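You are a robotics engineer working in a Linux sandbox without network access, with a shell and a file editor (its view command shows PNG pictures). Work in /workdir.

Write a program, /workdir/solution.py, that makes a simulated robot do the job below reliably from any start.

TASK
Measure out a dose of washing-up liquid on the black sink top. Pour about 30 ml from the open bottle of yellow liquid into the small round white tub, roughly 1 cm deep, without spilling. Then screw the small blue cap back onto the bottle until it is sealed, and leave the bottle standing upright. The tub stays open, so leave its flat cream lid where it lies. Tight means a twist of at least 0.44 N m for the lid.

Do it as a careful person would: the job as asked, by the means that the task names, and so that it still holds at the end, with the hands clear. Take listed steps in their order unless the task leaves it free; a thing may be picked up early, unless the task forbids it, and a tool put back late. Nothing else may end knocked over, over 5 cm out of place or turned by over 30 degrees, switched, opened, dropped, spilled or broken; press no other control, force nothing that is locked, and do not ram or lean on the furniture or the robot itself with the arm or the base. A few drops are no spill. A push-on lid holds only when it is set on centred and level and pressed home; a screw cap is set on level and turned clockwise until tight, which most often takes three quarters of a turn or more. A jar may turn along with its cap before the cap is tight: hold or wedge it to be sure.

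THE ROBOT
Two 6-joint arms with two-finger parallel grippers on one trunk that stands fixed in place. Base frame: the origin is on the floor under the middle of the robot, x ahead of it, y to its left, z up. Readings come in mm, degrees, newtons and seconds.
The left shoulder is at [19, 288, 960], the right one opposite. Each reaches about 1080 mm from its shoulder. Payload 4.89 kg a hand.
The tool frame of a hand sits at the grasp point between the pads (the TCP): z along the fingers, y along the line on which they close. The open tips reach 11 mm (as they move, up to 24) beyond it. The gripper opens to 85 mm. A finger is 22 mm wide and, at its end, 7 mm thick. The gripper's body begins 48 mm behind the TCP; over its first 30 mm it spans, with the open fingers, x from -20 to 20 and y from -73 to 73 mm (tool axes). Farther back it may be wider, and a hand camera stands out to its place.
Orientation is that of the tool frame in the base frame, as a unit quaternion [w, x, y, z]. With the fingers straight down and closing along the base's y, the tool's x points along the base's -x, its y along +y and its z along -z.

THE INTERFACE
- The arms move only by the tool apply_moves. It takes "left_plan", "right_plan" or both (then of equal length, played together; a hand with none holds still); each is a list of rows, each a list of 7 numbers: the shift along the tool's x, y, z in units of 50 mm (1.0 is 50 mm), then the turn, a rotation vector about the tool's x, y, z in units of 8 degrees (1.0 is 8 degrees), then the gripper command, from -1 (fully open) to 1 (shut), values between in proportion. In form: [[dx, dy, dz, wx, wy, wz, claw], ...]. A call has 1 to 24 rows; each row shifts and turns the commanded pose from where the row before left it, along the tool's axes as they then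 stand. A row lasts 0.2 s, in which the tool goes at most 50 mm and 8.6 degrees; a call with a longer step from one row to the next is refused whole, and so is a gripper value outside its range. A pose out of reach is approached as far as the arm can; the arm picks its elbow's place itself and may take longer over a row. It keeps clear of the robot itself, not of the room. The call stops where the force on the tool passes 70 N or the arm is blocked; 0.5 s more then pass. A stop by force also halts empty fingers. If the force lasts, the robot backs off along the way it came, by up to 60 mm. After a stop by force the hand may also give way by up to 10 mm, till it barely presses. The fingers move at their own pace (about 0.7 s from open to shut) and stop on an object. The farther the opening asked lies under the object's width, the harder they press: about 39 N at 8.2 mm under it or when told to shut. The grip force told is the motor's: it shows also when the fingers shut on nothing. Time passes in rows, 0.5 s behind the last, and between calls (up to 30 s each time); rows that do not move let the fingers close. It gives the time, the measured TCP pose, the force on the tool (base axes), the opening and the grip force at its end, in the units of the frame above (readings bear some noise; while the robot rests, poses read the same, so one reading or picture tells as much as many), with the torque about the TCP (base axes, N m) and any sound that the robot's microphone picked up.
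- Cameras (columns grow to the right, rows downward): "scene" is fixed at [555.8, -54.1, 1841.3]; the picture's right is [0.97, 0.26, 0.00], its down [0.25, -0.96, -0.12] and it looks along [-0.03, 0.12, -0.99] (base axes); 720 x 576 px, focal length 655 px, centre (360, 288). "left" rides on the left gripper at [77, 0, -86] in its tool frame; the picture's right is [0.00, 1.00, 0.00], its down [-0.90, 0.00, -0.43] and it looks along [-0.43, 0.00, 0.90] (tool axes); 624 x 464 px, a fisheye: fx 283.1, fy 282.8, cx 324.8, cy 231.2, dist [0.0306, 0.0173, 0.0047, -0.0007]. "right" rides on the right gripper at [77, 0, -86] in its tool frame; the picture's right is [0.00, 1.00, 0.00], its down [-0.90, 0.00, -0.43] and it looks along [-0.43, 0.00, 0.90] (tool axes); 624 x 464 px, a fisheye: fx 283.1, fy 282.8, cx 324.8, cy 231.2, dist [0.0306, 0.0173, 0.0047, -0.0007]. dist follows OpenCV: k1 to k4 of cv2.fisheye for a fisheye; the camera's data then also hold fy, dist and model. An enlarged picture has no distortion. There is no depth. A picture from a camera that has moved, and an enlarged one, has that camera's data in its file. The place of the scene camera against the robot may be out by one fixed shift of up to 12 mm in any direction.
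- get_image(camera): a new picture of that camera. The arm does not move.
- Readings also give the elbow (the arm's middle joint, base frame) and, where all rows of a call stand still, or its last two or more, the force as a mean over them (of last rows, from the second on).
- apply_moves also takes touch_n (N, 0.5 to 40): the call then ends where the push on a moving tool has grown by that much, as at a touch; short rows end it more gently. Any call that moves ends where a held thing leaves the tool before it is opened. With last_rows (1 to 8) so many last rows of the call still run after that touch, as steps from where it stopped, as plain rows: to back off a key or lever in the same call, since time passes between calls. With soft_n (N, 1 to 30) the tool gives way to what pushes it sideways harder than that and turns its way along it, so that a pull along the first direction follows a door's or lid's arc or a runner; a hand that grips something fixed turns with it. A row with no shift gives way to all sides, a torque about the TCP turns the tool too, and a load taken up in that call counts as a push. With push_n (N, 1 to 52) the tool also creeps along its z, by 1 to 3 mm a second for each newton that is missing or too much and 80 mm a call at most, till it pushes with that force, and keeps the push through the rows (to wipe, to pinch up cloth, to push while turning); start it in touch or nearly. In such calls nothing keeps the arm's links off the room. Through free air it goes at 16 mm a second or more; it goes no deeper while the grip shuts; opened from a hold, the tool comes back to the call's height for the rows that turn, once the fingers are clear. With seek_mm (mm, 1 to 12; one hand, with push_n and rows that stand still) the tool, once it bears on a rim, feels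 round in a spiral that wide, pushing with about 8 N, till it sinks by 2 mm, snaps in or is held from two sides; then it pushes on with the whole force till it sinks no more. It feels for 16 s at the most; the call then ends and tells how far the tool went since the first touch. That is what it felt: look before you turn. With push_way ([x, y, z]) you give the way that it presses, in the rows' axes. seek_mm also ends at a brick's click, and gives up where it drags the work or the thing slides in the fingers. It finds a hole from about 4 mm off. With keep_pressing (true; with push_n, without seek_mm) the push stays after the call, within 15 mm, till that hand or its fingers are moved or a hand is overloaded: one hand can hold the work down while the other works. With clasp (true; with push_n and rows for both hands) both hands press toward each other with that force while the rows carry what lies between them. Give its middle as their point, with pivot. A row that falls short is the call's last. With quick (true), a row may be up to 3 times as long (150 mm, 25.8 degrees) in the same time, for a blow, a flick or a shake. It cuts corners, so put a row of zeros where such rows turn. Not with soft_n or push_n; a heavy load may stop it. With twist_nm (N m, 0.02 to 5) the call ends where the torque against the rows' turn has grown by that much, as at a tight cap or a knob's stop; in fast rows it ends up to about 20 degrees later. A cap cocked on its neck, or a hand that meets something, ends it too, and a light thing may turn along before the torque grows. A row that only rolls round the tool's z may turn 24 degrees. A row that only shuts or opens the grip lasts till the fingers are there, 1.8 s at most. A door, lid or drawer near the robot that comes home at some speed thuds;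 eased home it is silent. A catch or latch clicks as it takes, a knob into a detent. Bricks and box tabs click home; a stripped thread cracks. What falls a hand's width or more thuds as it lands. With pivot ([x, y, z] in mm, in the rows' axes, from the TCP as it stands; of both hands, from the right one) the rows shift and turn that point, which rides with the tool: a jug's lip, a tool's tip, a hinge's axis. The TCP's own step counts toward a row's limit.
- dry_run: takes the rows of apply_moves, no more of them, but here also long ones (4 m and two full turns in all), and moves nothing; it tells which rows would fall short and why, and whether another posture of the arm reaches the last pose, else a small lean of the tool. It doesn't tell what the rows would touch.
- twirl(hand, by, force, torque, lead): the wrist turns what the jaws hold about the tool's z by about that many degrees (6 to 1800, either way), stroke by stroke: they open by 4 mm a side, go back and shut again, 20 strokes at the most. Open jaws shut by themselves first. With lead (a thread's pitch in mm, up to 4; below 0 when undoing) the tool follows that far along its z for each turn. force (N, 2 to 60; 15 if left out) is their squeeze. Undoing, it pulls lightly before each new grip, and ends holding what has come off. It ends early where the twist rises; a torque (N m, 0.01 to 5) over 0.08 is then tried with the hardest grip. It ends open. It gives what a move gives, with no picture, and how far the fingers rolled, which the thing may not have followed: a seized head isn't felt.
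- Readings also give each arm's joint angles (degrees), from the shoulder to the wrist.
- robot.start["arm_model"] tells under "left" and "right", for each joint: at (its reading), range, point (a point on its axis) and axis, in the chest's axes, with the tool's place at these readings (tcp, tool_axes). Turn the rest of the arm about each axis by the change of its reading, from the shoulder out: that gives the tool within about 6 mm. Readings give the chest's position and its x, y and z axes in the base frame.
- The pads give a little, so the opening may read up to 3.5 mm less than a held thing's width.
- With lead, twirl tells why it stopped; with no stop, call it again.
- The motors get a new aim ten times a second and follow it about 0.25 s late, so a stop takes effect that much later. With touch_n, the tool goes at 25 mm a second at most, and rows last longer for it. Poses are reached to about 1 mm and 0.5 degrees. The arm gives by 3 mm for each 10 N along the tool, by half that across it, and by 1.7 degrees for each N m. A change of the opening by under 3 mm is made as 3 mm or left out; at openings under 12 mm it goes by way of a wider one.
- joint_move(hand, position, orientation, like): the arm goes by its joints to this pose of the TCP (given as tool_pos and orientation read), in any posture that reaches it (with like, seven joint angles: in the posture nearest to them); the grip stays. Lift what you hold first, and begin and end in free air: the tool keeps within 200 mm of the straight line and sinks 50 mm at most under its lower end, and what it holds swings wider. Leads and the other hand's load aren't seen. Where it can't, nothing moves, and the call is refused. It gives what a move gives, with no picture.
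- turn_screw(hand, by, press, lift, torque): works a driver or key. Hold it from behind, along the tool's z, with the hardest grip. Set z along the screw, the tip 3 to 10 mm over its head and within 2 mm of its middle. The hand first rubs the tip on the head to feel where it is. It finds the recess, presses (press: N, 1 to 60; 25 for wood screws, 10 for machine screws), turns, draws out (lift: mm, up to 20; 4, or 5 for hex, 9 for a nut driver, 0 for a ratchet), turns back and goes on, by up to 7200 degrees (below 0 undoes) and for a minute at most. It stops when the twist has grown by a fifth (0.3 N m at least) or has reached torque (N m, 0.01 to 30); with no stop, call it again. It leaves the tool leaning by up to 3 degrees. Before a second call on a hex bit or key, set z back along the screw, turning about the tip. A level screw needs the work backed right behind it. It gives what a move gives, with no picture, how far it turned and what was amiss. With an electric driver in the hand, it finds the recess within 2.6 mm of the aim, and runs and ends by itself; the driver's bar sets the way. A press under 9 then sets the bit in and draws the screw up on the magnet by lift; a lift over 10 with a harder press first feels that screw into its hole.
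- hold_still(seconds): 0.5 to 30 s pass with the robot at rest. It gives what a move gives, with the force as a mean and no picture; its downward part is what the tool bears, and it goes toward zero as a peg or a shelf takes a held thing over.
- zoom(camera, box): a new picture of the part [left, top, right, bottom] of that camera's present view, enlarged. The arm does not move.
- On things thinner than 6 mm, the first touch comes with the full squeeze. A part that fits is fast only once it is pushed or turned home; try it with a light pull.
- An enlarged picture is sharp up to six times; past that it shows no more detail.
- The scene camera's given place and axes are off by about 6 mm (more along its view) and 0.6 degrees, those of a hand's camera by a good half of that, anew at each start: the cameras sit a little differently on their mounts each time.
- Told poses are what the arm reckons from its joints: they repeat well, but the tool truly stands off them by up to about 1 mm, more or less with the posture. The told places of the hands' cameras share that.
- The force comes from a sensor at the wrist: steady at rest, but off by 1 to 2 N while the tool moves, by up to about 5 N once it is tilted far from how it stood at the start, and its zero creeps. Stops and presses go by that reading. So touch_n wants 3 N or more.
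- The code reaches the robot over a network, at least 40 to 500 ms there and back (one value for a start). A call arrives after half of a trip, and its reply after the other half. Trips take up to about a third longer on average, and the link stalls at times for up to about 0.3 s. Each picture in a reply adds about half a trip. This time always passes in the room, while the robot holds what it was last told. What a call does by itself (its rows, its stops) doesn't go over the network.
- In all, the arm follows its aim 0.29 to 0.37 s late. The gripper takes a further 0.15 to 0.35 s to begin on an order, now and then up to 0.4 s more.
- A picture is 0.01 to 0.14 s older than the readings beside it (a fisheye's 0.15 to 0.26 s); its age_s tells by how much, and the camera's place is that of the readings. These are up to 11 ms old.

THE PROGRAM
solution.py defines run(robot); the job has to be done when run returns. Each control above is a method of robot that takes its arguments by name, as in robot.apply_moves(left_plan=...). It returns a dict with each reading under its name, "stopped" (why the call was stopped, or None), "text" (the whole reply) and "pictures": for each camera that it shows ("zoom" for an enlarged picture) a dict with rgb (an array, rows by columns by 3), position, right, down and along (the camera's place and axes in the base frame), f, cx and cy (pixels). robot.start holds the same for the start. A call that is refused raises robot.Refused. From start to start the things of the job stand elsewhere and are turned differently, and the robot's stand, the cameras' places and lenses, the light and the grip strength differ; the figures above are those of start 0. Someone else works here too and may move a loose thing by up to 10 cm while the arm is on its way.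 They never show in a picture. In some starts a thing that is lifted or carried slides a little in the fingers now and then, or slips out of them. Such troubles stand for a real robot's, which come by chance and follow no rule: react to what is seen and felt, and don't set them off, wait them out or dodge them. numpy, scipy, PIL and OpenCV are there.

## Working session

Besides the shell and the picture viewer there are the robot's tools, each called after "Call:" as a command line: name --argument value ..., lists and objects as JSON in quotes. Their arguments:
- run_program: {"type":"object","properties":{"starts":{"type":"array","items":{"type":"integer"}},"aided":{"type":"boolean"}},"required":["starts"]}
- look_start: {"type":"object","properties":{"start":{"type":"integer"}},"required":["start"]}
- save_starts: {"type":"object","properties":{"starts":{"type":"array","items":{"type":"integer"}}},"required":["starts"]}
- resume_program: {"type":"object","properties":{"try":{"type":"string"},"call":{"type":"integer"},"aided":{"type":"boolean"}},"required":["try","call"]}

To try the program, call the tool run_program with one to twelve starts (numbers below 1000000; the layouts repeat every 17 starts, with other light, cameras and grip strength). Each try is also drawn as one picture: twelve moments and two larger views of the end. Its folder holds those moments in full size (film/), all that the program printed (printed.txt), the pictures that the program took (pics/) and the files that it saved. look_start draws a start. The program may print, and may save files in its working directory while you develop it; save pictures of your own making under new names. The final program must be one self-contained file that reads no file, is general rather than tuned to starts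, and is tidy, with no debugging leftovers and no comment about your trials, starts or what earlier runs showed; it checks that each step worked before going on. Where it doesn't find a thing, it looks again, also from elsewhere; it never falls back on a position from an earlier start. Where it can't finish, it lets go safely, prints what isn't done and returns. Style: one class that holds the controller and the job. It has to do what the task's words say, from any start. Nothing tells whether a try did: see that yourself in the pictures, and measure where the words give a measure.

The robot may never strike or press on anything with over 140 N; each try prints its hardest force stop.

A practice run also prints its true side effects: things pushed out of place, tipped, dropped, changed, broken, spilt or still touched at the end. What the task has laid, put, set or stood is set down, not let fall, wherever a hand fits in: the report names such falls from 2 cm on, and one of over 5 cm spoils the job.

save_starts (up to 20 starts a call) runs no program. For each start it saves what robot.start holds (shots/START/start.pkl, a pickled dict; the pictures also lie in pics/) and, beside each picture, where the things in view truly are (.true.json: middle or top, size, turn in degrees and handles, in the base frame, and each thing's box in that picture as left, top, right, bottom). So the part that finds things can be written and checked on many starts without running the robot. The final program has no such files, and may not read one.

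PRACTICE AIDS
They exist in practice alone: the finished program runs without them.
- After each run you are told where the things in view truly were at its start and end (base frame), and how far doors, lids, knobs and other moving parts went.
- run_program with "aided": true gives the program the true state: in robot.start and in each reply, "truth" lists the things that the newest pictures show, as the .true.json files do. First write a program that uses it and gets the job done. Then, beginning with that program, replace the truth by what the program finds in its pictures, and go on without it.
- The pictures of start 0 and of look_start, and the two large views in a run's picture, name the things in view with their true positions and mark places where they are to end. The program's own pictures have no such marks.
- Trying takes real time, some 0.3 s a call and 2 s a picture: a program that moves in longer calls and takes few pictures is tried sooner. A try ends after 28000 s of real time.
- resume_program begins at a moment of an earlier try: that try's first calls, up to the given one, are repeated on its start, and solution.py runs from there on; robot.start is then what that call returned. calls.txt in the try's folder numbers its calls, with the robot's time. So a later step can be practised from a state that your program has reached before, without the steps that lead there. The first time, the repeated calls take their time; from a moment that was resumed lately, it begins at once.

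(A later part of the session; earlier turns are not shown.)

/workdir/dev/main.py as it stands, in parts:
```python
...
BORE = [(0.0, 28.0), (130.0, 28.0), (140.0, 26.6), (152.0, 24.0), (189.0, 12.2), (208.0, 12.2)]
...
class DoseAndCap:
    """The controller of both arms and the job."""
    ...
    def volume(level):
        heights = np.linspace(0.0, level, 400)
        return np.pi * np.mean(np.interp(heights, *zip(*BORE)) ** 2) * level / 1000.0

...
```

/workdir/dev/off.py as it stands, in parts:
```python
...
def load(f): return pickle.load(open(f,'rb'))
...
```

View /workdir/pics/a.png

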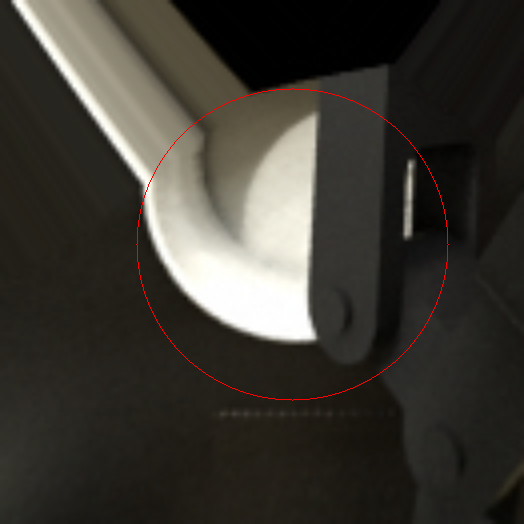

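```bash
cd /workdir; ls dev; ls runs; wc -l dev/main.py; sed -n 1,330p dev/main.py
```

```text
base.py
e1.py
e2.py
e3.py
e4.py
e5.py
e6.py
e7.py
geo.py
hook1.py
hook2.py
kin.py
lay.py
main.py
off.py
p1.py
pk.py
sheet.py
spy.py
t0.py
t1.py
t2.py
t3.py
t4.py
t5.py
t6.py
002_start4
003_start4
004_start4
005_start5
006_start10
007_start11
007_start14
007_start2
007_start7
008_start2
010_start3
011_start17
011_start23
011_start26
011_start30
011_start32
011_start33
012_start33
013_start3
013_start33
731 dev/main.py
"""Pour a dose of washing-up liquid into the tub, then screw the cap onto the bottle.

The right hand holds the bottle from the side; the left hand looks about and works the cap.
Lengths are in mm, angles in degrees and volumes in ml. A pose is (position, rotation matrix).
"""
import cv2
import numpy as np
from scipy.optimize import least_squares
from scipy.spatial.transform import Rotation

UP = np.array([0.0, 0.0, 1.0])
TOP = 830.0

# Round things, as (place along the axis, radius).
RING = [(-1.0, 15.7), (1.0, 15.7)]
CAP = [(-8.0, 16.0), (8.0, 16.0)]
BORE = [(0.0, 28.0), (130.0, 28.0), (140.0, 26.6), (152.0, 24.0), (189.0, 12.2), (208.0, 12.2)]
RING_HEIGHT, BOTTLE_HEIGHT = 191.0, 208.0
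# The loose things as upright cylinders (radius, height).
BULK = {"tub": [(39, 27)], "lid": [(43, 10)], "cap": [(18, 32)], "bottle": [(29, 165), (15, 208)]}

GRASP = np.array([76.0, 0.0, -8.0])     # the neck ring in the right hand's tool frame
CARRY = 20.0                            # the bottle's foot over the top while it is carried
TRANSIT = 1115.0                        # a height at which a hand passes over the bottle
OPEN, CAP_OPENING = 85.0, 52.0
TIP = 23.5                              # the finger tips beyond the TCP when they hold the cap
MARGIN = 15.0

# The furniture as boxes with rounded upright edges (low corner, high corner, rounding),
# measured from the front left corner of the black top.
FURNITURE = [
    (210, 0, 0, 600, 600, 1200, 0),         # side panel and appliance niche
    (515, -1500, 0, 600, 0, 1200, 0),       # back wall
    (405, -1500, 0, 600, 0, 170, 0),        # soap and sponge tray
    (370, -570, 0, 600, -360, 470, 0),      # body of the tap
    (255, -570, 260, 600, -430, 400, 0),    # spout
    (210, -1500, 720, 600, 0, 1200, 0),     # shelf
    (74, 266, 0, 74, 266, 150, 58),         # utensil pot
    (74, 266, 170, 74, 266, 270, 100),      # utensils
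]
SINK = (201, -900, -200, 279, -499, 0, 110)
# The hand as balls (x, y, z, radius) in its tool frame, without the fingers.
HAND = [(0, 45, -63, 28), (0, -45, -63, 28), (0, 0, -105, 42), (78, 0, -96, 30),
        (-30, 0, -95, 24), (0, 0, -170, 42), (0, 0, -242, 55)]
# Poses of the left hand (place, yaw, lean) from which its camera overlooks the top.
VIEWS = [((500, 20, 1235), 0, 20), ((510, 170, 1220), -25, 12), ((520, -70, 1230), 20, 15),
         ((580, 60, 1300), 0, 0), ((480, 290, 1260), 0, 10)]
PARK = np.array([400.0, 300.0, 1230.0])


class DoseAndCap:
    """The controller of both arms and the job."""

    def __init__(self, robot):
        self.robot = robot
        self.state = robot.start
        self.opening = {"left": OPEN, "right": OPEN}
        self.arms, self.mounts = {}, {}
        chest, axes = np.array(robot.start["chest position"]), np.array(robot.start["chest axes"])
        for hand in self.opening:
            model, picture = robot.start["arm_model"][hand], robot.start["pictures"][hand]
            self.arms[hand] = {
                "at": np.array(model["at"]), "range": np.array(model["range"]),
                "points": np.array(model["point"]) @ axes + chest,
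                "axes": np.array(model["axis"]) @ axes,
                "tcp": np.array(model["tcp"]) @ axes + chest,
                "tool": (np.array(model["tool_axes"]) @ axes).T}
            place, turn = self.pose(hand)
            self.mounts[hand] = {"position": turn.T @ (picture["position"] - place)}
            self.mounts[hand].update({key: turn.T @ picture[key] for key in ("right", "down", "along")})
        self.camera_error = {"left": np.zeros(3), "right": np.zeros(3)}
        self.corner = None      # front left corner of the black top
        self.places = {}        # foot points of the things on the top
        self.held = None        # the bottle's neck ring in the right hand's tool frame

    # ------------------------------------------------------------------ geometry

    @staticmethod
    def spin(axis, degrees):
        return cv2.Rodrigues(np.asarray(axis, float) * np.radians(degrees))[0]

    @staticmethod
    def bearing(degrees):
        return np.array([np.cos(np.radians(degrees)), np.sin(np.radians(degrees)), 0.0])

    def downward(self, yaw=0.0, lean=0.0):
        """Fingers down, facing yaw; a positive lean tips them forward and the camera low."""
        return self.spin(UP, yaw) @ self.spin([0, 1, 0], -lean) @ np.diag([-1.0, 1.0, -1.0])

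    def sideways(self, heading, roll=0.0):
        """Fingers level along heading, camera on top, rolled to the right."""
        return np.column_stack([UP, self.bearing(heading - 90), self.bearing(heading)]) @ self.spin(UP, roll)

    @staticmethod
    def between(start, end, step, turn):
        """Evenly spaced poses after start, up to and including end."""
        twist = Rotation.from_matrix(start[1].T @ end[1]).as_rotvec()
        shift = end[0] - start[0]
        count = int(np.ceil(max(np.linalg.norm(shift) / step, np.degrees(np.linalg.norm(twist)) / turn, 1)))
        return [(start[0] + shift * part, start[1] @ cv2.Rodrigues(twist * part)[0])
                for part in np.arange(1, count + 1) / count]

    @staticmethod
    def level_grid(origin, xs, ys, height):
        xs, ys = np.meshgrid(xs, ys, indexing="ij")
        return origin + np.stack([xs, ys, np.full(xs.shape, height)], axis=-1)

    @staticmethod
    def round_body(origin, profile, axis=UP):
        """Points on the circles of a round thing."""
        across = np.cross(axis, [0.36, 0.8, 0.48])
        across /= np.linalg.norm(across)
        angles = np.linspace(0, 2 * np.pi, 72, endpoint=False)
        circle = np.outer(np.cos(angles), across) + np.outer(np.sin(angles), np.cross(axis, across))
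        return np.vstack([origin + along * axis + radius * circle for along, radius in profile])

    # ------------------------------------------------------------------ motion

    def pose(self, hand):
        w, x, y, z = self.state[hand + "_orientation"]
        return np.array(self.state[hand + "_tool_pos"]), Rotation.from_quat([x, y, z, w]).as_matrix()

    def play(self, hand, rows, **options):
        claw = 1.0 - 2.0 * self.opening[hand] / OPEN
        plan = [[float(value) for value in row] + [claw] for row in rows]
        self.state = self.robot.apply_moves(**{hand + "_plan": plan}, **options)
        return self.state["stopped"]

    def attempt(self, hand, path, step=35.0, turn=7.0, **options):
        """Move through the poses and come to rest; gives the reason for a stop, if any."""
        poses = [self.pose(hand)]
        for pose in path:
            poses += self.between(poses[-1], pose, step, turn)
        poses = poses[1:] + poses[-1:]
        for first in range(0, len(poses), 24):
            rows, (place, axes) = [], self.pose(hand)
            for next_place, next_axes in poses[first:first + 24]:
                twist = Rotation.from_matrix(axes.T @ next_axes).as_rotvec(degrees=True)
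                rows.append([*(axes.T @ (next_place - place) / 50.0), *(twist / 8.0)])
                place, axes = next_place, next_axes
            stopped = self.play(hand, rows, **options)
            if stopped:
                return stopped
        return None

    def move(self, hand, path, **options):
        stopped = self.attempt(hand, path, **options)
        if stopped:
            raise RuntimeError(f"the {hand} hand was stopped: {stopped}")
        if np.linalg.norm(self.pose(hand)[0] - path[-1][0]) > 8.0:
            raise RuntimeError(f"the {hand} hand did not reach its place")

    def grip(self, hand, opening):
        """Drive the fingers to an opening; gives the width at which they end."""
        self.opening[hand] = opening
        self.play(hand, np.zeros((2, 6)))
        return self.state[hand + "_grip_width"]

    def shifted(self, hand, shift):
        place, axes = self.pose(hand)
        return place + shift, axes

    # ------------------------------------------------------------------ clearance

    def chain(self, hand, angles):
        """The points and axes of the joints and the tool's pose at these joint angles."""
        arm = self.arms[hand]
        turn, shift, points, axes = np.eye(3), np.zeros(3), [], []
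        for point, axis, angle in zip(arm["points"], arm["axes"], angles - arm["at"]):
            points.append(turn @ point + shift)
            axes.append(turn @ axis)
            joint = self.spin(axis, angle)
            shift, turn = shift + turn @ (point - joint @ point), turn @ joint
        return np.array(points), np.array(axes), turn @ arm["tcp"] + shift, turn @ arm["tool"]

    def posture(self, hand, pose, angles):
        """Joint angles near the given ones that reach the pose, or None."""
        low, high = self.arms[hand]["range"].T
        for _ in range(12):
            points, axes, place, turn = self.chain(hand, angles)
            error = np.r_[pose[0] - place, 200.0 * cv2.Rodrigues(pose[1] @ turn.T)[0].ravel()]
            if np.linalg.norm(error) < 1.0:
                usable = np.all((angles >= low) & (angles <= high)) and abs(angles[5]) > 12.0
                return angles if usable else None
            jacobian = np.vstack([np.cross(axes, place - points).T, 200.0 * axes.T])
            angles = angles + np.degrees(
                jacobian.T @ np.linalg.solve(jacobian @ jacobian.T + 100.0 * np.eye(6), error))
        return None

    def balls(self, hand, angles, opening):
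        """Balls that cover the arm; the last column marks those that must stay off the top."""
        points, _, place, turn = self.chain(hand, angles)
        tool = [(*ball, 1) for ball in HAND]
        for side in (1, -1):
            tool += [(0, side * (opening / 2 + 10), -25, 16, 0), (0, side * (opening / 2 + 2), 6, 11, 0)]
        if hand == "right" and self.held is not None:
            tool += [(*(self.held - [drop, 0, 0]), radius, 0)
                     for drop, radius in ((0, 17), (55, 29), (110, 29), (160, 29))]
        tool = np.array(tool, float)
        tool[:, :3] = tool[:, :3] @ turn.T + place
        links = [points[3] + (points[4] - points[3]) * part for part in np.linspace(0, 1, 6)]
        links += [(points[4] + points[5]) / 2, points[5]]
        return np.vstack([tool, [(*point, 50, 1) for point in links]])

    def sweep(self, hand, path, opening):
        """The balls of the arm all along a path, or None if it cannot follow it."""
        angles, pose, swept = np.array(self.state[hand + "_joint angles"]), self.pose(hand), []
        for goal in path:
            for pose in self.between(pose, goal, 50.0, 20.0):
                angles = self.posture(hand, pose, angles)
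                if angles is None:
                    return None
                swept.append(self.balls(hand, angles, opening))
        return np.vstack(swept)

    def arm_now(self, hand):
        return self.balls(hand, np.array(self.state[hand + "_joint angles"]), self.state[hand + "_grip_width"])

    @staticmethod
    def gap_between(balls, others):
        apart = np.linalg.norm(balls[:, None, :3] - others[None, :, :3], axis=2)
        return (apart - balls[:, None, 3] - others[None, :, 3]).min(initial=np.inf)

    def boxes(self, fixed, things):
        """Fixed boxes and the named loose things, in the base frame."""
        boxes = [np.array(box) + [*self.corner, *self.corner, 0] for box in fixed]
        boxes += [[*self.places[name], *(self.places[name] + height * UP), radius]
                  for name in things if name in self.places for radius, height in BULK[name]]
        return np.array(boxes)

    @staticmethod
    def distances(points, boxes):
        """From each point to the nearest box."""
        outside = np.maximum(np.maximum(boxes[:, :3] - points[:, None], points[:, None] - boxes[:, 3:6]), 0.0)
        level = np.maximum(np.hypot(outside[..., 0], outside[..., 1]) - boxes[:, 6], 0.0)
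        return np.hypot(level, outside[..., 2]).min(axis=1)

    def clearance(self, hand, path, opening=None, things=("tub", "lid", "bottle"), others=None):
        """The least gap along a path to the room, the things and the other arm (or other balls)."""
        balls = self.sweep(hand, path, self.opening[hand] if opening is None else opening)
        if balls is None:
            return -np.inf
        gap = (balls[:, 2] - balls[:, 3] - TOP)[balls[:, 4] > 0].min()
        if self.corner is not None:
            gap = min(gap, (self.distances(balls[:, :3], self.boxes(FURNITURE, things)) - balls[:, 3]).min())
        if others is None:
            others = self.arm_now("left" if hand == "right" else "right")
        return min(gap, self.gap_between(balls, others))

    def footing(self, spots):
        """How far the bottle's foot is, at these spots, from other things, the sink and the edge."""
        spots = np.atleast_2d(spots)
        gaps = self.distances(spots, self.boxes(FURNITURE + [SINK], ("tub", "lid", "cap")))
        return np.minimum(gaps, spots[:, 0] - self.corner[0]) - 29.0

    @staticmethod
    def choose(options, gap_of):
        """The first option with room to spare, else the roomiest that fits at all, else None."""
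        best, best_gap = None, 0.0
        for option in options:
            gap = gap_of(option)
            if gap >= MARGIN:
                return option
            if gap > best_gap:
                best, best_gap = option, gap
        return best

    # ------------------------------------------------------------------ pictures

    @staticmethod
    def project(picture, points):
        offsets = np.asarray(points) - picture["position"]
        x, y, z = (offsets @ picture[key] for key in ("right", "down", "along"))
        if picture.get("model") == "fisheye":
            radius = np.hypot(x, y) + 1e-9
            angle = np.arctan2(radius, z)
            scale = angle * np.polyval([*picture["dist"][::-1], 1.0], angle ** 2) / radius
        else:
            scale = 1.0 / z
        return np.stack([picture["cx"] + picture["f"] * x * scale,
                         picture["cy"] + picture.get("fy", picture["f"]) * y * scale], axis=-1)

    @staticmethod
    def rays(picture, pixels):
        flat = (np.asarray(pixels, float) - [picture["cx"], picture["cy"]]) / [
            picture["f"], picture.get("fy", picture["f"])]
        radius = np.linalg.norm(flat, axis=1) + 1e-9
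        angle = np.arctan(radius)
        if picture.get("model") == "fisheye":
            angles = np.linspace(0.0, 1.5, 600)
            angle = np.interp(radius, angles * np.polyval([*picture["dist"][::-1], 1.0], angles ** 2), angles)
        local = np.column_stack([flat * (np.sin(angle) / radius)[:, None], np.cos(angle)])
        return local @ np.array([picture["right"], picture["down"], picture["along"]])

    def corrected(self, hand, picture):
        return dict(picture, position=picture["position"] + self.pose(hand)[1] @ self.camera_error[hand])

    def look(self, hand):
        return self.corrected(hand, self.robot.get_image(camera=hand)["pictures"][hand])

    def look_closely(self, hand, point, radius):
        """An enlarged picture of what lies within radius of the point, or None if out of view."""
        place, turn = self.pose(hand)
        camera = dict(self.robot.start["pictures"][hand], **{key: turn @ value for key, value in self.mounts[hand].items()})
        camera["position"] = camera["position"] + place + turn @ self.camera_error[hand]
        middle, size = self.project(camera, point), camera["rgb"].shape[1::-1]
        if np.any(middle < 0) or np.any(middle > size):
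            return None
        half = camera["f"] * radius / np.linalg.norm(point - camera["position"])
        box = np.r_[np.maximum(middle - half, 0), np.minimum(middle + half, size)]
        reply = self.robot.zoom(camera=hand, box=[int(value) for value in box])
        return self.corrected(hand, reply["pictures"]["zoom"])

    def sample(self, picture, points):
        """The colours that the picture shows at a two-dimensional array of points."""
        pixels = self.project(picture, points).astype(np.float32)
        return cv2.remap(picture["rgb"].astype(np.float32), pixels, None, cv2.INTER_LINEAR,
                         borderMode=cv2.BORDER_REPLICATE)

    @staticmethod
    def channels(picture):
        return cv2.split(cv2.GaussianBlur(picture["rgb"].astype(np.float32), (0, 0), 0.7))

    def cap_coloured(self, picture):
        red, green, blue = self.channels(picture)
        return ((np.minimum(green, blue) - red > 0.33 * np.maximum(green, blue) + 5)
                & (blue < 1.55 * green + 4) & (green < 1.3 * blue + 4))

    def yellow(self, picture):
        red, green, blue = self.channels(picture)
```

```bash
cd /workdir; sed -n 330,760p dev/main.py; cat dev/spy.py; cat dev/hook2.py; cat dev/off.py
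```

```text
        red, green, blue = self.channels(picture)
        return ((np.minimum(red, green) - blue > 0.42 * np.maximum(red, green) + 6)
                & (red < 1.2 * green) & (green < 1.25 * red))

    def outlines(self, picture, mask, join=5):
        """The rays round each patch of the mask, largest first."""
        mask = cv2.morphologyEx(mask.astype(np.uint8), cv2.MORPH_CLOSE, np.ones((join, join), np.uint8))
        hulls = [cv2.convexHull(contour) for contour in
                 cv2.findContours(mask, cv2.RETR_EXTERNAL, cv2.CHAIN_APPROX_SIMPLE)[0]]
        hulls = sorted((hull for hull in hulls if cv2.contourArea(hull) > 40), key=cv2.contourArea, reverse=True)
        return [self.rays(picture, hull[:, 0]) for hull in hulls[:6]]

    @staticmethod
    def fit(picture, outline, body, guess, toward=None):
        """Fit the points body(numbers) to an outline, or only to its side toward a direction.

        Gives the numbers and the misfit in mm.
        """
        ahead = outline.mean(axis=0)
        ahead /= np.linalg.norm(ahead)
        across = np.cross(ahead, picture["down"] if toward is None else toward)
        across /= np.linalg.norm(across)
        angles = np.radians(np.arange(0, 360, 10) if toward is None else np.arange(-30, 31, 5))
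        ways = np.outer(np.sin(angles), across) + np.outer(np.cos(angles), np.cross(across, ahead))
        seen = (outline @ ways.T / (outline @ ahead)[:, None]).max(axis=0) + 0.5 / picture["f"]

        def gaps(numbers):
            points = body(numbers) - picture["position"]
            depths = points @ ahead
            return ((points @ ways.T / depths[:, None]).max(axis=0) - seen) * depths.mean()

        result = least_squares(gaps, guess, loss="soft_l1", f_scale=0.4, max_nfev=40)
        return result.x, np.abs(result.fun).mean()

    def fit_standing(self, picture, outline, profile, height):
        """Fit an upright round thing whose origin is at this height; gives origin and misfit."""
        ray = outline.mean(axis=0)
        reach = (height - picture["position"][2]) / ray[2]
        if not 40.0 < reach < 1000.0:
            return None, np.inf
        guess = (picture["position"] + ray * reach)[:2]
        spot, misfit = self.fit(picture, outline, lambda xy: self.round_body(np.r_[xy, height], profile), guess)
        return np.r_[spot, height], misfit

    def fit_near(self, picture, profile, guess, axis=UP):
        """The middle of a cap-coloured thing near the guess, from its place and size in the picture."""
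        if picture is None:
            return None
        fits = [self.fit(picture, outline, lambda place: self.round_body(place, profile, axis), guess)
                for outline in self.outlines(picture, self.cap_coloured(picture), 15)]
        fits = [(misfit, place) for place, misfit in fits if misfit < 0.8 and np.linalg.norm(place - guess) < 40.0]
        return min(fits, key=lambda entry: entry[0])[1] if fits else None

    # ------------------------------------------------------------------ finding things

    def find_corner(self, picture):
        """The corner where the black top meets the white top and the front edge, or None."""
        xs, ys = np.arange(380.0, 660.0, 2.0), np.arange(-200.0, 340.0, 2.0)
        light = np.log(self.sample(picture, self.level_grid(0.0, xs, ys, TOP)).mean(axis=2) + 8.0)
        rise = np.clip(light[xs > 500, 6:] - light[xs > 500, :-6], 0.0, 1.5).mean(axis=0) * (ys[3:-3] > 100)
        side = ys[3 + np.argmax(rise)]
        across = np.median(light[:, (ys < side - 10) & (ys > side - 300)], axis=1)
        lighter = np.flatnonzero((across > np.median(across[xs > 580]) + 0.6) & (xs < 580))
        if rise.max() < 0.5 or len(lighter) == 0:
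            return None
        return np.array([xs[lighter[-1]], side, TOP])

    def on_top(self, place, reach=0.0):
        x, y, _ = place - self.corner
        return 0.0 < x < 420.0 and -560.0 < y < reach

    def find_bottle(self, picture):
        """The foot of the standing bottle, from its neck ring and the liquid under it, or None."""
        liquid, found = dict(picture, rgb=self.yellow(picture)), []
        for outline in self.outlines(picture, self.cap_coloured(picture), 7):
            ring, misfit = self.fit_standing(picture, outline, RING, TOP + RING_HEIGHT)
            if misfit < 6.0 and self.on_top(ring, 120.0):
                foot = ring - RING_HEIGHT * UP
                if self.sample(liquid, foot + np.outer([5, 15, 25, 115, 120, 125], UP)[None]).mean() > 0.3:
                    found.append((misfit, foot))
        return min(found, key=lambda entry: entry[0])[1] if found else None

    def find_cap(self, picture):
        """The foot of the loose cap, however it lies, or None."""
        found = []
        for outline in self.outlines(picture, self.cap_coloured(picture), 5):
            middle, misfit = self.fit_standing(picture, outline, CAP, TOP + 8.0)
            if misfit < 4.5 and self.on_top(middle, 330.0):
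                found.append((misfit, middle - 8.0 * UP))
        return min(found, key=lambda entry: entry[0])[1] if found else None

    def find_discs(self, picture):
        """The tub and its lid, where seen: the tub is hollow, the lid flat and cream-coloured."""
        def yellowness(colours):
            return np.median((colours[..., 0] - colours[..., 2]) / (colours.mean(axis=-1) + 1.0))

        def around(radius):
            return np.array([np.roll(light, np.round(self.bearing(angle)[:2] * radius / 3).astype(int), (0, 1))
                             for angle in range(0, 360, 20)])

        white = yellowness(self.sample(picture, self.level_grid(self.corner, range(20, 180, 5), range(20, 150, 5), 0)))
        grid = self.level_grid(self.corner, np.arange(-60, 460, 3), np.arange(-620, 60, 3), 20)
        colours = self.sample(picture, grid)
        light = np.log(colours.mean(axis=2) + 12.0)
        score = cv2.blur(np.quantile(around(30.0) - around(56.0), 0.3, axis=0), (3, 3))
        found = {}
        for _ in range(5):
            if score.max() < 0.5:
                break
            middle = grid[np.unravel_index(np.argmax(score), score.shape)]
            away = np.linalg.norm(grid - middle, axis=2)
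            score[away < 60] = 0.0
            foot = self.find_rim(picture, middle - 20 * UP, 16) if self.on_top(middle) else None
            if foot is not None:
                cream = yellowness(colours[away < 30]) - white
                hollow = np.percentile(light[away < 40], 85) - np.median(light[away < 18])
                if hollow > 0.06 and hollow > cream:
                    found.setdefault("tub", foot)
                elif 0.08 < cream < 0.5:
                    ray = foot + 27.0 * UP - picture["position"]
                    found.setdefault("lid", foot + np.r_[-17.0 * ray[:2] / ray[2], 0.0])
        return found

    def find_rim(self, picture, guess, reach):
        """The foot of the tub within reach of the guess, from the far half of its rim, or None."""
        span = np.arange(-reach - 45, reach + 46)
        light = np.log(self.sample(picture, self.level_grid(guess, span, span, 27)).mean(axis=2) + 12.0)
        x, y = np.mgrid[-45:46, -45:46]
        radius, away = np.hypot(x, y), (guess - picture["position"])[:2]
        far = x * away[0] + y * away[1] > -0.3 * radius * np.linalg.norm(away)
        inside, outside = far & (radius > 36) & (radius <= 39), far & (radius > 39) & (radius <= 42)
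        pattern = inside / inside.sum() - outside / outside.sum()
        score = cv2.matchTemplate(light, pattern.astype(np.float32), cv2.TM_CCORR)
        shift = np.array(np.unravel_index(np.argmax(score), score.shape)) - reach
        return guess + [*shift, 0] if score.max() > 0.4 and np.abs(shift).max() < reach else None

    def overhead(self, hand):
        """The hand's present pose, raised to where it passes over everything."""
        place, axes = self.pose(hand)
        return np.r_[place[:2], max(place[2], TRANSIT)], axes

    def survey(self, *needed):
        """Look over the top from one view after another; tells whether the needed things were seen."""
        missing = set(needed)
        for place, yaw, lean in VIEWS:
            path = [self.overhead("left"), (np.array(place, float), self.downward(yaw, lean))]
            if self.clearance("left", path) < 0.0:
                continue
            self.move("left", path)
            picture = self.look("left")
            if self.corner is None:
                self.corner = self.find_corner(picture)
            if self.corner is None:
                continue
            found = dict(self.find_discs(picture), cap=self.find_cap(picture), bottle=self.find_bottle(picture))
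            if self.held is not None:
                del found["bottle"]
            found = {name: place for name, place in found.items() if place is not None}
            self.places.update(found)
            missing -= set(found)
            if not missing:
                return True
        return False

    def park_left(self):
        self.move("left", [self.overhead("left"), (PARK, self.downward())])

    # ------------------------------------------------------------------ the bottle

    def heading(self):
        ahead = self.pose("right")[1][:, 2]
        return np.degrees(np.arctan2(ahead[1], ahead[0]))

    def neck(self):
        """The middle of the held bottle's neck ring."""
        place, axes = self.pose("right")
        return place + axes @ self.held

    def bottle_pose(self, spot, heading, lift=0.0, held=None):
        """The right hand's pose that has the bottle upright with its foot over the spot."""
        axes = self.sideways(heading)
        return np.r_[spot[:2], TOP + RING_HEIGHT + lift] - axes @ (self.held if held is None else held), axes

    def before_bottle(self, heading, back, lift):
        return self.bottle_pose(self.places["bottle"] - back * self.bearing(heading), heading, lift, GRASP)

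    def ready_right(self):
        """Turn the right hand from fingers down to the level posture, wrist up, in free air."""
        x, y, z, w = Rotation.from_matrix(self.sideways(30.0)).as_quat()
        self.state = self.robot.joint_move(hand="right", position=[480.0, -200.0, 1150.0],
                                           orientation=[w, x, y, z], like=[-10, -25, 0, 130, 15, -50, 0])
        if self.state["stopped"]:
            raise RuntimeError(f"the right hand was stopped: {self.state['stopped']}")

    def sight_bottle(self):
        """Measure the free bottle closely with the right camera; tells whether it is where expected."""
        ring = self.places["bottle"] + RING_HEIGHT * UP
        seen = self.fit_near(self.look_closely("right", ring, 50.0), RING, ring)
        if seen is None or abs(seen[2] - ring[2]) > 18.0:
            return False
        self.places["bottle"] = np.r_[seen[:2], TOP]
        return np.linalg.norm((seen - ring)[:2]) < 25.0

    def take_bottle(self):
        """Come at the bottle from the side, looking again on the way, and grip it."""
        def approach(heading):
            return [self.overhead("right"), self.before_bottle(heading, 120.0, 170.0),
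                    self.before_bottle(heading, 120.0, 50.0), self.before_bottle(heading, 70.0, 0.0),
                    self.before_bottle(heading, 0.0, 0.0)]

        for _ in range(4):
            heading = self.choose((30, 40, 20, 50, 10, 60, 0, 70, -15), lambda heading: self.clearance(
                "right", approach(heading), things=("tub", "lid")))
            if heading is None:
                raise RuntimeError("there is no room to take the bottle")
            self.move("right", approach(heading)[:3])
            if self.sight_bottle():
                self.move("right", approach(heading)[3:4], step=25.0)
                if self.sight_bottle():
                    self.move("right", approach(heading)[4:], step=15.0)
                    if self.close_on_bottle():
                        return
            self.back_off()
            self.find_bottle_again()
        raise RuntimeError("the bottle could not be gripped")

    def find_bottle_again(self):
        if not self.survey("bottle"):
            raise RuntimeError("the bottle is not seen standing on the top")
        self.park_left()

    def back_off(self):
        """Open the right hand and draw it back and up."""
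        self.grip("right", OPEN)
        self.held = None
        back = self.shifted("right", -100.0 * self.bearing(self.heading()))
        self.move("right", [back, (np.r_[back[0][:2], TRANSIT], back[1])], step=20.0)

    def close_on_bottle(self):
        """Centre the open hand on the standing bottle and shut it; tells whether it holds."""
        if not self.sight_bottle():
            return False
        self.move("right", [self.before_bottle(self.heading(), 0.0, 0.0)], step=10.0)
        self.held = GRASP
        if not 50.0 < self.grip("right", 0.0) < 62.0 or not self.measure_hold():
            return False
        # The jaws centre the standing bottle, which shows how far off the camera's place is.
        error = np.array([TOP + RING_HEIGHT - self.neck()[2], -self.held[1], 0.0])
        self.camera_error["right"] += error
        self.held = self.held + error
        del self.places["bottle"]
        return True

    def measure_hold(self):
        """See where the bottle now sits in the fingers; tells whether it is still there."""
        place, axes = self.pose("right")
        guess = self.neck() - 15.0 * axes[:, 0]
        ring = self.fit_near(self.look_closely("right", guess, 42.0), RING, guess, axes[:, 0])
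        if ring is None or self.state["right_grip_width"] < 30.0:
            return False
        self.held = axes.T @ (ring - place)
        return True

    def slid(self):
        return self.held[0] < GRASP[0] - 10.0 or abs(self.held[2] - GRASP[2]) > 9.0

    def set_down(self):
        """Lower the upright bottle until it stands."""
        depth = self.neck()[2] - TOP - RING_HEIGHT
        if depth > 1.5:
            self.attempt("right", [self.shifted("right", -(depth + 3.0) * UP)], step=4.0, touch_n=5.0)

    def regrip(self):
        """Stand the bottle where it is and take a fresh, straight hold of it."""
        self.set_down()
        self.places["bottle"] = np.r_[self.neck()[:2], TOP]
        self.grip("right", 78.0)
        self.held = None
        if not self.close_on_bottle():
            self.back_off()
            self.find_bottle_again()
            self.take_bottle()

    def route(self, start, goal):
        """Spots from start to goal, straight or by one corner, that keep the bottle's foot clear."""
        def line(a, b, step):
            count = int(np.linalg.norm(b - a) // step) + 1
            return a + np.outer(np.arange(1, count + 1) / count, b - a)

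        def cost(corners):
            legs = list(zip([start] + corners, corners))
            crowding = np.maximum(20.0 - self.footing(np.vstack([line(a, b, 8.0) for a, b in legs])), 0.0)
            return sum(np.linalg.norm(b - a) + 20.0 for a, b in legs) + (crowding ** 2).sum()

        detours = self.level_grid(self.corner, range(50, 380, 30), range(-400, -30, 30), 0).reshape(-1, 3)
        corners = min([[goal]] + [[detour, goal] for detour in detours], key=cost)
        return np.vstack([line(a, b, 90.0) for a, b in zip([start] + corners, corners)])

    def carry_path(self, goal, heading):
        start = np.r_[self.neck()[:2], TOP]
        spots = np.vstack([start, self.route(start, goal)])
        lift = CARRY if self.footing(spots).min() > -10.0 else CARRY + 25.0
        return [self.bottle_pose(spot, turn, lift)
                for spot, turn in zip(spots, np.linspace(self.heading(), heading, len(spots)))]

    def carry(self, goal, heading):
        """Bring the bottle over a spot in short, low legs, with a fresh hold whenever it slides."""
        for _ in range(5):
            for pose in self.carry_path(goal, heading):
                stopped = self.attempt("right", [pose], step=15.0, turn=4.0)
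                if not self.measure_hold() or stopped or self.slid():
                    self.regrip()
                    break
            else:
                return
        raise RuntimeError("the bottle does not stay in the fingers")

    def stand_bottle(self, keep_free=None):
        """Stand the bottle where its cap can be turned, out of the way of these balls, and hold it."""
        def gap(option):
            spot, heading = option
            final = self.sweep("right", [self.bottle_pose(spot, heading)], 58.0)
            if final is None or keep_free is not None and self.gap_between(final[-len(self.arm_now("right")):], keep_free) < MARGIN:
                return -np.inf
            return self.clearance("right", self.carry_path(spot, heading), 58.0, ())

        spots = self.level_grid(self.corner, range(75, 340, 30), range(-330, -135, 30), 0).reshape(-1, 3)
        spots = spots[self.footing(spots) > 25.0]
        spots = spots[np.argsort(np.linalg.norm(spots - self.corner - [190, -150, 0], axis=1))]
        option = self.choose(((spot, heading) for spot in spots for heading in (30, 50, 10)), gap)
        if option is None:
            raise RuntimeError("there is no room to stand the bottle")
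        self.carry(*option)
        self.regrip()

    # ------------------------------------------------------------------ the dose

    def pour_pose(self, heading, tilt):
        """The hand's pose at a tilt to the right: first about the foot, then about the lip."""
        axes = self.sideways(heading, tilt)
        lip = self.held + [BOTTLE_HEIGHT - RING_HEIGHT, 13.0, 0.0]
        sine, cosine = np.sin(np.radians(tilt)), np.cos(np.radians(tilt))
        height = max(CARRY + BOTTLE_HEIGHT * cosine + 16.0 * sine, 18.0 + 58.0 * sine + (lip[0] + 20.0) * cosine)
        aside = 8.0 + max(145.0 - BOTTLE_HEIGHT * sine - 13.0 * cosine, 0.0)
        return self.places["tub"] + aside * self.bearing(heading + 90.0) + height * UP - axes @ lip, axes

    def pour_spot(self, heading):
        return self.places["tub"] + 153.0 * self.bearing(heading + 90.0)

    def pour_heading(self):
        """A heading with room for the arm, and if possible with the bottle's foot over bare top."""
        def bare(heading):
            foot = self.pour_spot(heading) + np.outer([0.0, 30.0, 60.0], self.bearing(heading + 90.0))
            return min(self.footing(foot).min(), 20.0) - 0.1 * abs(heading - 20.0)

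        def gap(heading):
            path = self.carry_path(self.pour_spot(heading), heading)
            path += [self.pour_pose(heading, tilt) for tilt in (20.0, 40.0, 60.0, 75.0, 88.0)]
            return self.clearance("right", path, 58.0, ())

        heading = self.choose(sorted(range(-40, 71, 10), key=bare, reverse=True), gap)
        if heading is None:
            raise RuntimeError("there is no room to pour")
        return heading

    def tilt_to(self, heading, tilts, **options):
        self.move("right", [self.pour_pose(heading, tilt) for tilt in tilts], step=20.0, turn=5.0, **options)

    def level(self):
        """The height of the liquid in the upright bottle, from the far edge of its surface."""
        ring = self.neck()
        picture = self.look_closely("right", ring - 45.0 * UP, 42.0)
        outlines = self.outlines(picture, self.yellow(picture), 15)
        if not outlines:
            raise RuntimeError("the liquid in the bottle is not seen")

        def surface(height):
            return self.round_body(ring + (height[0] - RING_HEIGHT) * UP, [(0.0, np.interp(height[0], *zip(*BORE)))])

        return self.fit(picture, outlines[0], surface, [140.0], UP)[0][0]

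    @staticmethod
    def volume(level):
        heights = np.linspace(0.0, level, 400)
        return np.pi * np.mean(np.interp(heights, *zip(*BORE)) ** 2) * level / 1000.0

    def aim(self):
        """Bring the bottle beside the tub and half tilt it, its lip over the tub; gives the heading."""
        for _ in range(4):
            heading = self.pour_heading()
            self.carry(self.pour_spot(heading), heading)
            self.tilt_to(heading, (0.0, 20.0, 40.0))
            if self.measure_hold() and not self.slid():
                tub = self.find_rim(self.look("right"), self.places["tub"], 20)
                if tub is not None:
                    self.places["tub"] = tub
                    return heading
            self.tilt_to(heading, (20.0, 0.0))
            if not self.survey("tub"):
                break
            self.park_left()
        raise RuntimeError("the tub is not seen under the bottle's lip")


class Spy:
    def __init__(s,r):
        s.r=r; s.start=r.start; s.Refused=r.Refused; s.T={}; s.see(r.start); s.n=0
    def see(s,o):
        for t in o.get('truth',[]) or []:
            n=t['name']
            if n=='lid' and t['size'][0]<40: n='cap'
            s.T[n]=t
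        return o
    def __getattr__(s,k):
        f=getattr(s.r,k)
        def g(**kw):
            s.n+=1
            return s.see(f(**kw))
        return g


def run(robot):
    import pickle
    np.set_printoptions(precision=1,suppress=True,linewidth=200)
    robot=Spy(robot); s=DoseAndCap(robot); T=robot.T
    s.move('right',[(np.array([400,-250,1200.]),s.downward())])
    print(s.survey('bottle','tub'), s.corner, s.places, [T[k]['centre'] for k in ('detergent bottle','food tub','cap')])
    s.park_left(); s.ready_right(); s.take_bottle()
    print('held',s.held,s.camera_error); L=s.level(); print('level',L,s.volume(L))
    h=s.aim(); print('heading',h,s.held,s.places,T['food tub']['centre'],'calls',robot.n)
    pickle.dump(dict(h=h,L=L,**{k:getattr(s,k) for k in ('held','places','corner','camera_error','opening')}),open('state.pkl','wb'))
import pickle,numpy as np,glob,importlib,time,cv2
import main
from main import *
np.set_printoptions(precision=1,suppress=True,linewidth=200)
class Fake:
    def __init__(s,i): s.start=pickle.load(open(f'/workdir/shots/{i%17}/start.pkl','rb'))
def job(i): return DoseAndCap(Fake(i))
def load(f): return pickle.load(open(f,'rb'))
def num(d): return int(d.rstrip('/').split('start')[-1])
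import json
def pic(f):
    f=f.replace('.png','').replace('.json',''); j=json.load(open(f+'.json')); j=j.get('camera_data',j)
    p={k:(np.array(v) if isinstance(v,list) else v) for k,v in j.items()}; p['rgb']=cv2.imread(f+'.png')[...,::-1].copy(); return p
```

```bash
cd /workdir/dev; cat > t7.py <<'E'
from off import *
def kept(tilt,rl=12.2):
    h=np.arange(0.5,208,1.0); r=np.interp(h,*zip(*BORE))
    d=np.clip(((208-h)/np.tan(np.radians(tilt))-rl)/r,-1,1)
    return (r*r*(np.pi-np.arccos(d)+d*np.sqrt(1-d*d))).sum()/1000
for t in range(30,92,3): print(t,round(kept(t),1),end=' | ')
print()
for L in (100,117,125,137,150,160,169.4,180):
    V=DoseAndCap.volume(L); ts=np.arange(20,95,.1); k=np.array([kept(t) for t in ts])
    print(L,round(V), 'onset %.1f'%ts[np.argmin(abs(k-V))],'target %.1f'%ts[np.argmin(abs(k-V+30))])
E
python t7.py; ls ../runs/013_start3 ../runs/013_start3/pics; tail -5 ../runs/013_start3/calls.txt | cut -c1-200; cat ../runs/013_start3/printed.txt; cat ../runs/004_start4/printed.txt | cut -c1-200 | tail -30; python -c "
import pickle;print(pickle.load(open('../runs/013_start3/state.pkl','rb')))"
```

```text
30 412.8 | 33 412.4 | 36 411.9 | 39 411.5 | 42 410.9 | 45 410.3 | 48 409.5 | 51 408.5 | 54 407.1 | 57 405.0 | 60 401.8 | 63 397.0 | 66 389.9 | 69 380.1 | 72 366.3 | 75 346.3 | 78 315.5 | 81 266.7 | 84 207.9 | 87 147.1 | 90 89.2 | 
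100 246 onset 82.1 target 83.6
117 288 onset 79.8 target 81.5
125 308 onset 78.6 target 80.4
137 337 onset 76.1 target 78.6
150 364 onset 72.4 target 76.4
160 381 onset 68.9 target 74.5
169.4 392 onset 65.1 target 72.7
180 402 onset 60.1 target 71.0
../runs/013_start3:
calls.txt
film
film.png
pics
printed.txt
solution.py
state.pkl

../runs/013_start3/pics:
000_left.json
000_left.png
000_right.json
000_right.png
000_scene.json
000_scene.png
003_left.json
003_left.png
006_left.json
006_left.png
008_left.json
008_left.png
014_zoom.json
014_zoom.png
016_zoom.json
016_zoom.png
018_zoom.json
018_zoom.png
022_zoom.json
022_zoom.png
023_zoom.json
023_zoom.png
025_zoom.json
025_zoom.png
028_zoom.json
028_zoom.png
030_zoom.json
030_zoom.png
032_zoom.json
032_zoom.png
036_zoom.json
036_zoom.png
040_zoom.json
040_zoom.png
042_zoom.json
042_zoom.png
044_zoom.json
044_zoom.png
048_zoom.json
048_zoom.png
050_zoom.json
050_zoom.png
053_zoom.json
053_zoom.png
055_zoom.json
055_zoom.png
056_right.json
056_right.png
43 53.5 s apply_moves
44 53.6 s zoom
45 56.7 s apply_moves
46 56.8 s zoom
47 56.9 s get_image
True [478. 176. 830.] {'lid': array([772.9, -53.1, 830. ]), 'tub': array([572., -90., 830.]), 'cap': array([570.9, 161.3, 830. ]), 'bottle': array([ 670.9, -124.1,  830. ])} [[670.0, -122.0, 934.0], [569.0, -87.0, 844.0], [570.0, 170.0, 838.0]]
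held [75.7  0.  -8.6] {'left': array([0., 0., 0.]), 'right': array([0.2, 0.7, 0. ])}
level 169.37568885692366 392.26992349318147
heading -20 [74.5 -0.7 -6.9] {'lid': array([772.9, -53.1, 830. ]), 'tub': array([569., -88., 830.]), 'cap': array([570.9, 161.3, 830. ])} [569.0, -87.0, 844.0] calls 47
t 80.6 right -> [ 583.9 -252.1  920.5] want [ 584.2 -251.7  920.5] F [0.5, 0.9, -4.9] q [-5.9, 14.4, 0.0, 139.6, 64.2, -69.0, -78.8]
0 79 83.8 57.22788333892822
1 79 87.0 52.27593374252319
2 79 90.3 31.1074059009552
t 91.5 right -> [ 583.9 -252.2  920. ] want [ 584.2 -251.8  920.4] F [0.5, 0.7, -5.1] q [-5.9, 14.1, 0.0, 139.4, 63.0, -69.0, -79.8]
3 79.5 94.7 14.365290880203247
4 79.5 98.0 15.720087766647339
5 79.5 101.2 17.841408729553223
t 102.4 right -> [ 584.4 -251.3  920.3] want [ 584.3 -251.8  920.4] F [0.1, 0.5, -5.0] q [-5.7, 14.2, 0.0, 139.4, 63.5, -69.2, -80.0]
6 80 105.6 14.743178129196167
7 80 108.8 15.366827487945557
8 80 112.1 14.924628496170044
t 113.2 right -> [ 584.1 -251.9  920.8] want [ 584.3 -251.8  920.3] F [-0.3, 0.5, -4.6] q [-5.6, 14.4, 0.0, 139.6, 64.3, -69.5, -80.4]
9 80.5 116.5 14.98108172416687
10 80.5 119.8 16.095168828964233
11 80.5 123.0 15.431104898452759
t 124.8 right -> [ 583.5 -249.8  920.6] want [ 583.7 -249.8  920.4] F [0.0, 0.8, -4.7] q [-5.2, 14.4, 0.0, 139.5, 64.0, -70.0, -70.3]
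t 133.3 right -> [ 582.1 -241.2  934.6] want [ 581.6 -241.9  935.1] F [-0.5, 0.8, -5.2] q [-3.5, 11.8, 0.0, 138.6, 60.2, -71.6, -54.9]
t 135.1 right -> [ 582.  -243.3  955.8] want [ 581.9 -243.   955.3] F [0.1, 0.8, -5.4] q [-4.2, 8.1, 0.0, 137.9, 56.1, -70.7, -40.1]
t 137.3 right -> [ 583.4 -247.5  980.8] want [ 583.  -247.1  981.2] F [-0.3, 0.9, -5.0] q [-5.1, 4.1, 0.0, 136.5, 50.6, -69.6, -20.2]
t 139.4 right -> [ 582.8 -246.1  990.6] want [ 582.7 -246.1  990. ] F [-0.2, 1.0, -4.9] q [-4.5, 2.6, 0.0, 135.8, 48.2, -70.5, 0.3]
{'name': 'detergent bottle', 'centre': [581.0, -246.0, 973.0], 'size': [58.0, 58.0, 208.0], 'yaw': -127.0, 'tilt': 1, 'foot_top_z': [869.0, 1078.0]} {'name': 'food tub', 'centre': [561.0, -165.0, 844.
{'h': -20, 'L': np.float64(169.37568885692366), 'held': array([74.49654899, -0.69164106, -6.94104542]), 'places': {'lid': array([772.87025535, -53.07982517, 830.        ]), 'tub': array([569., -88., 830.]), 'cap': array([570.93030477, 161.25833043, 830.        ])}, 'corner': array([478., 176., 830.]), 'camera_error': {'left': array([0., 0., 0.]), 'right': array([-0.10794812,  0.56548939,  0.        ])}, 'opening': {'left': 85.0, 'right': 0.0}}
```

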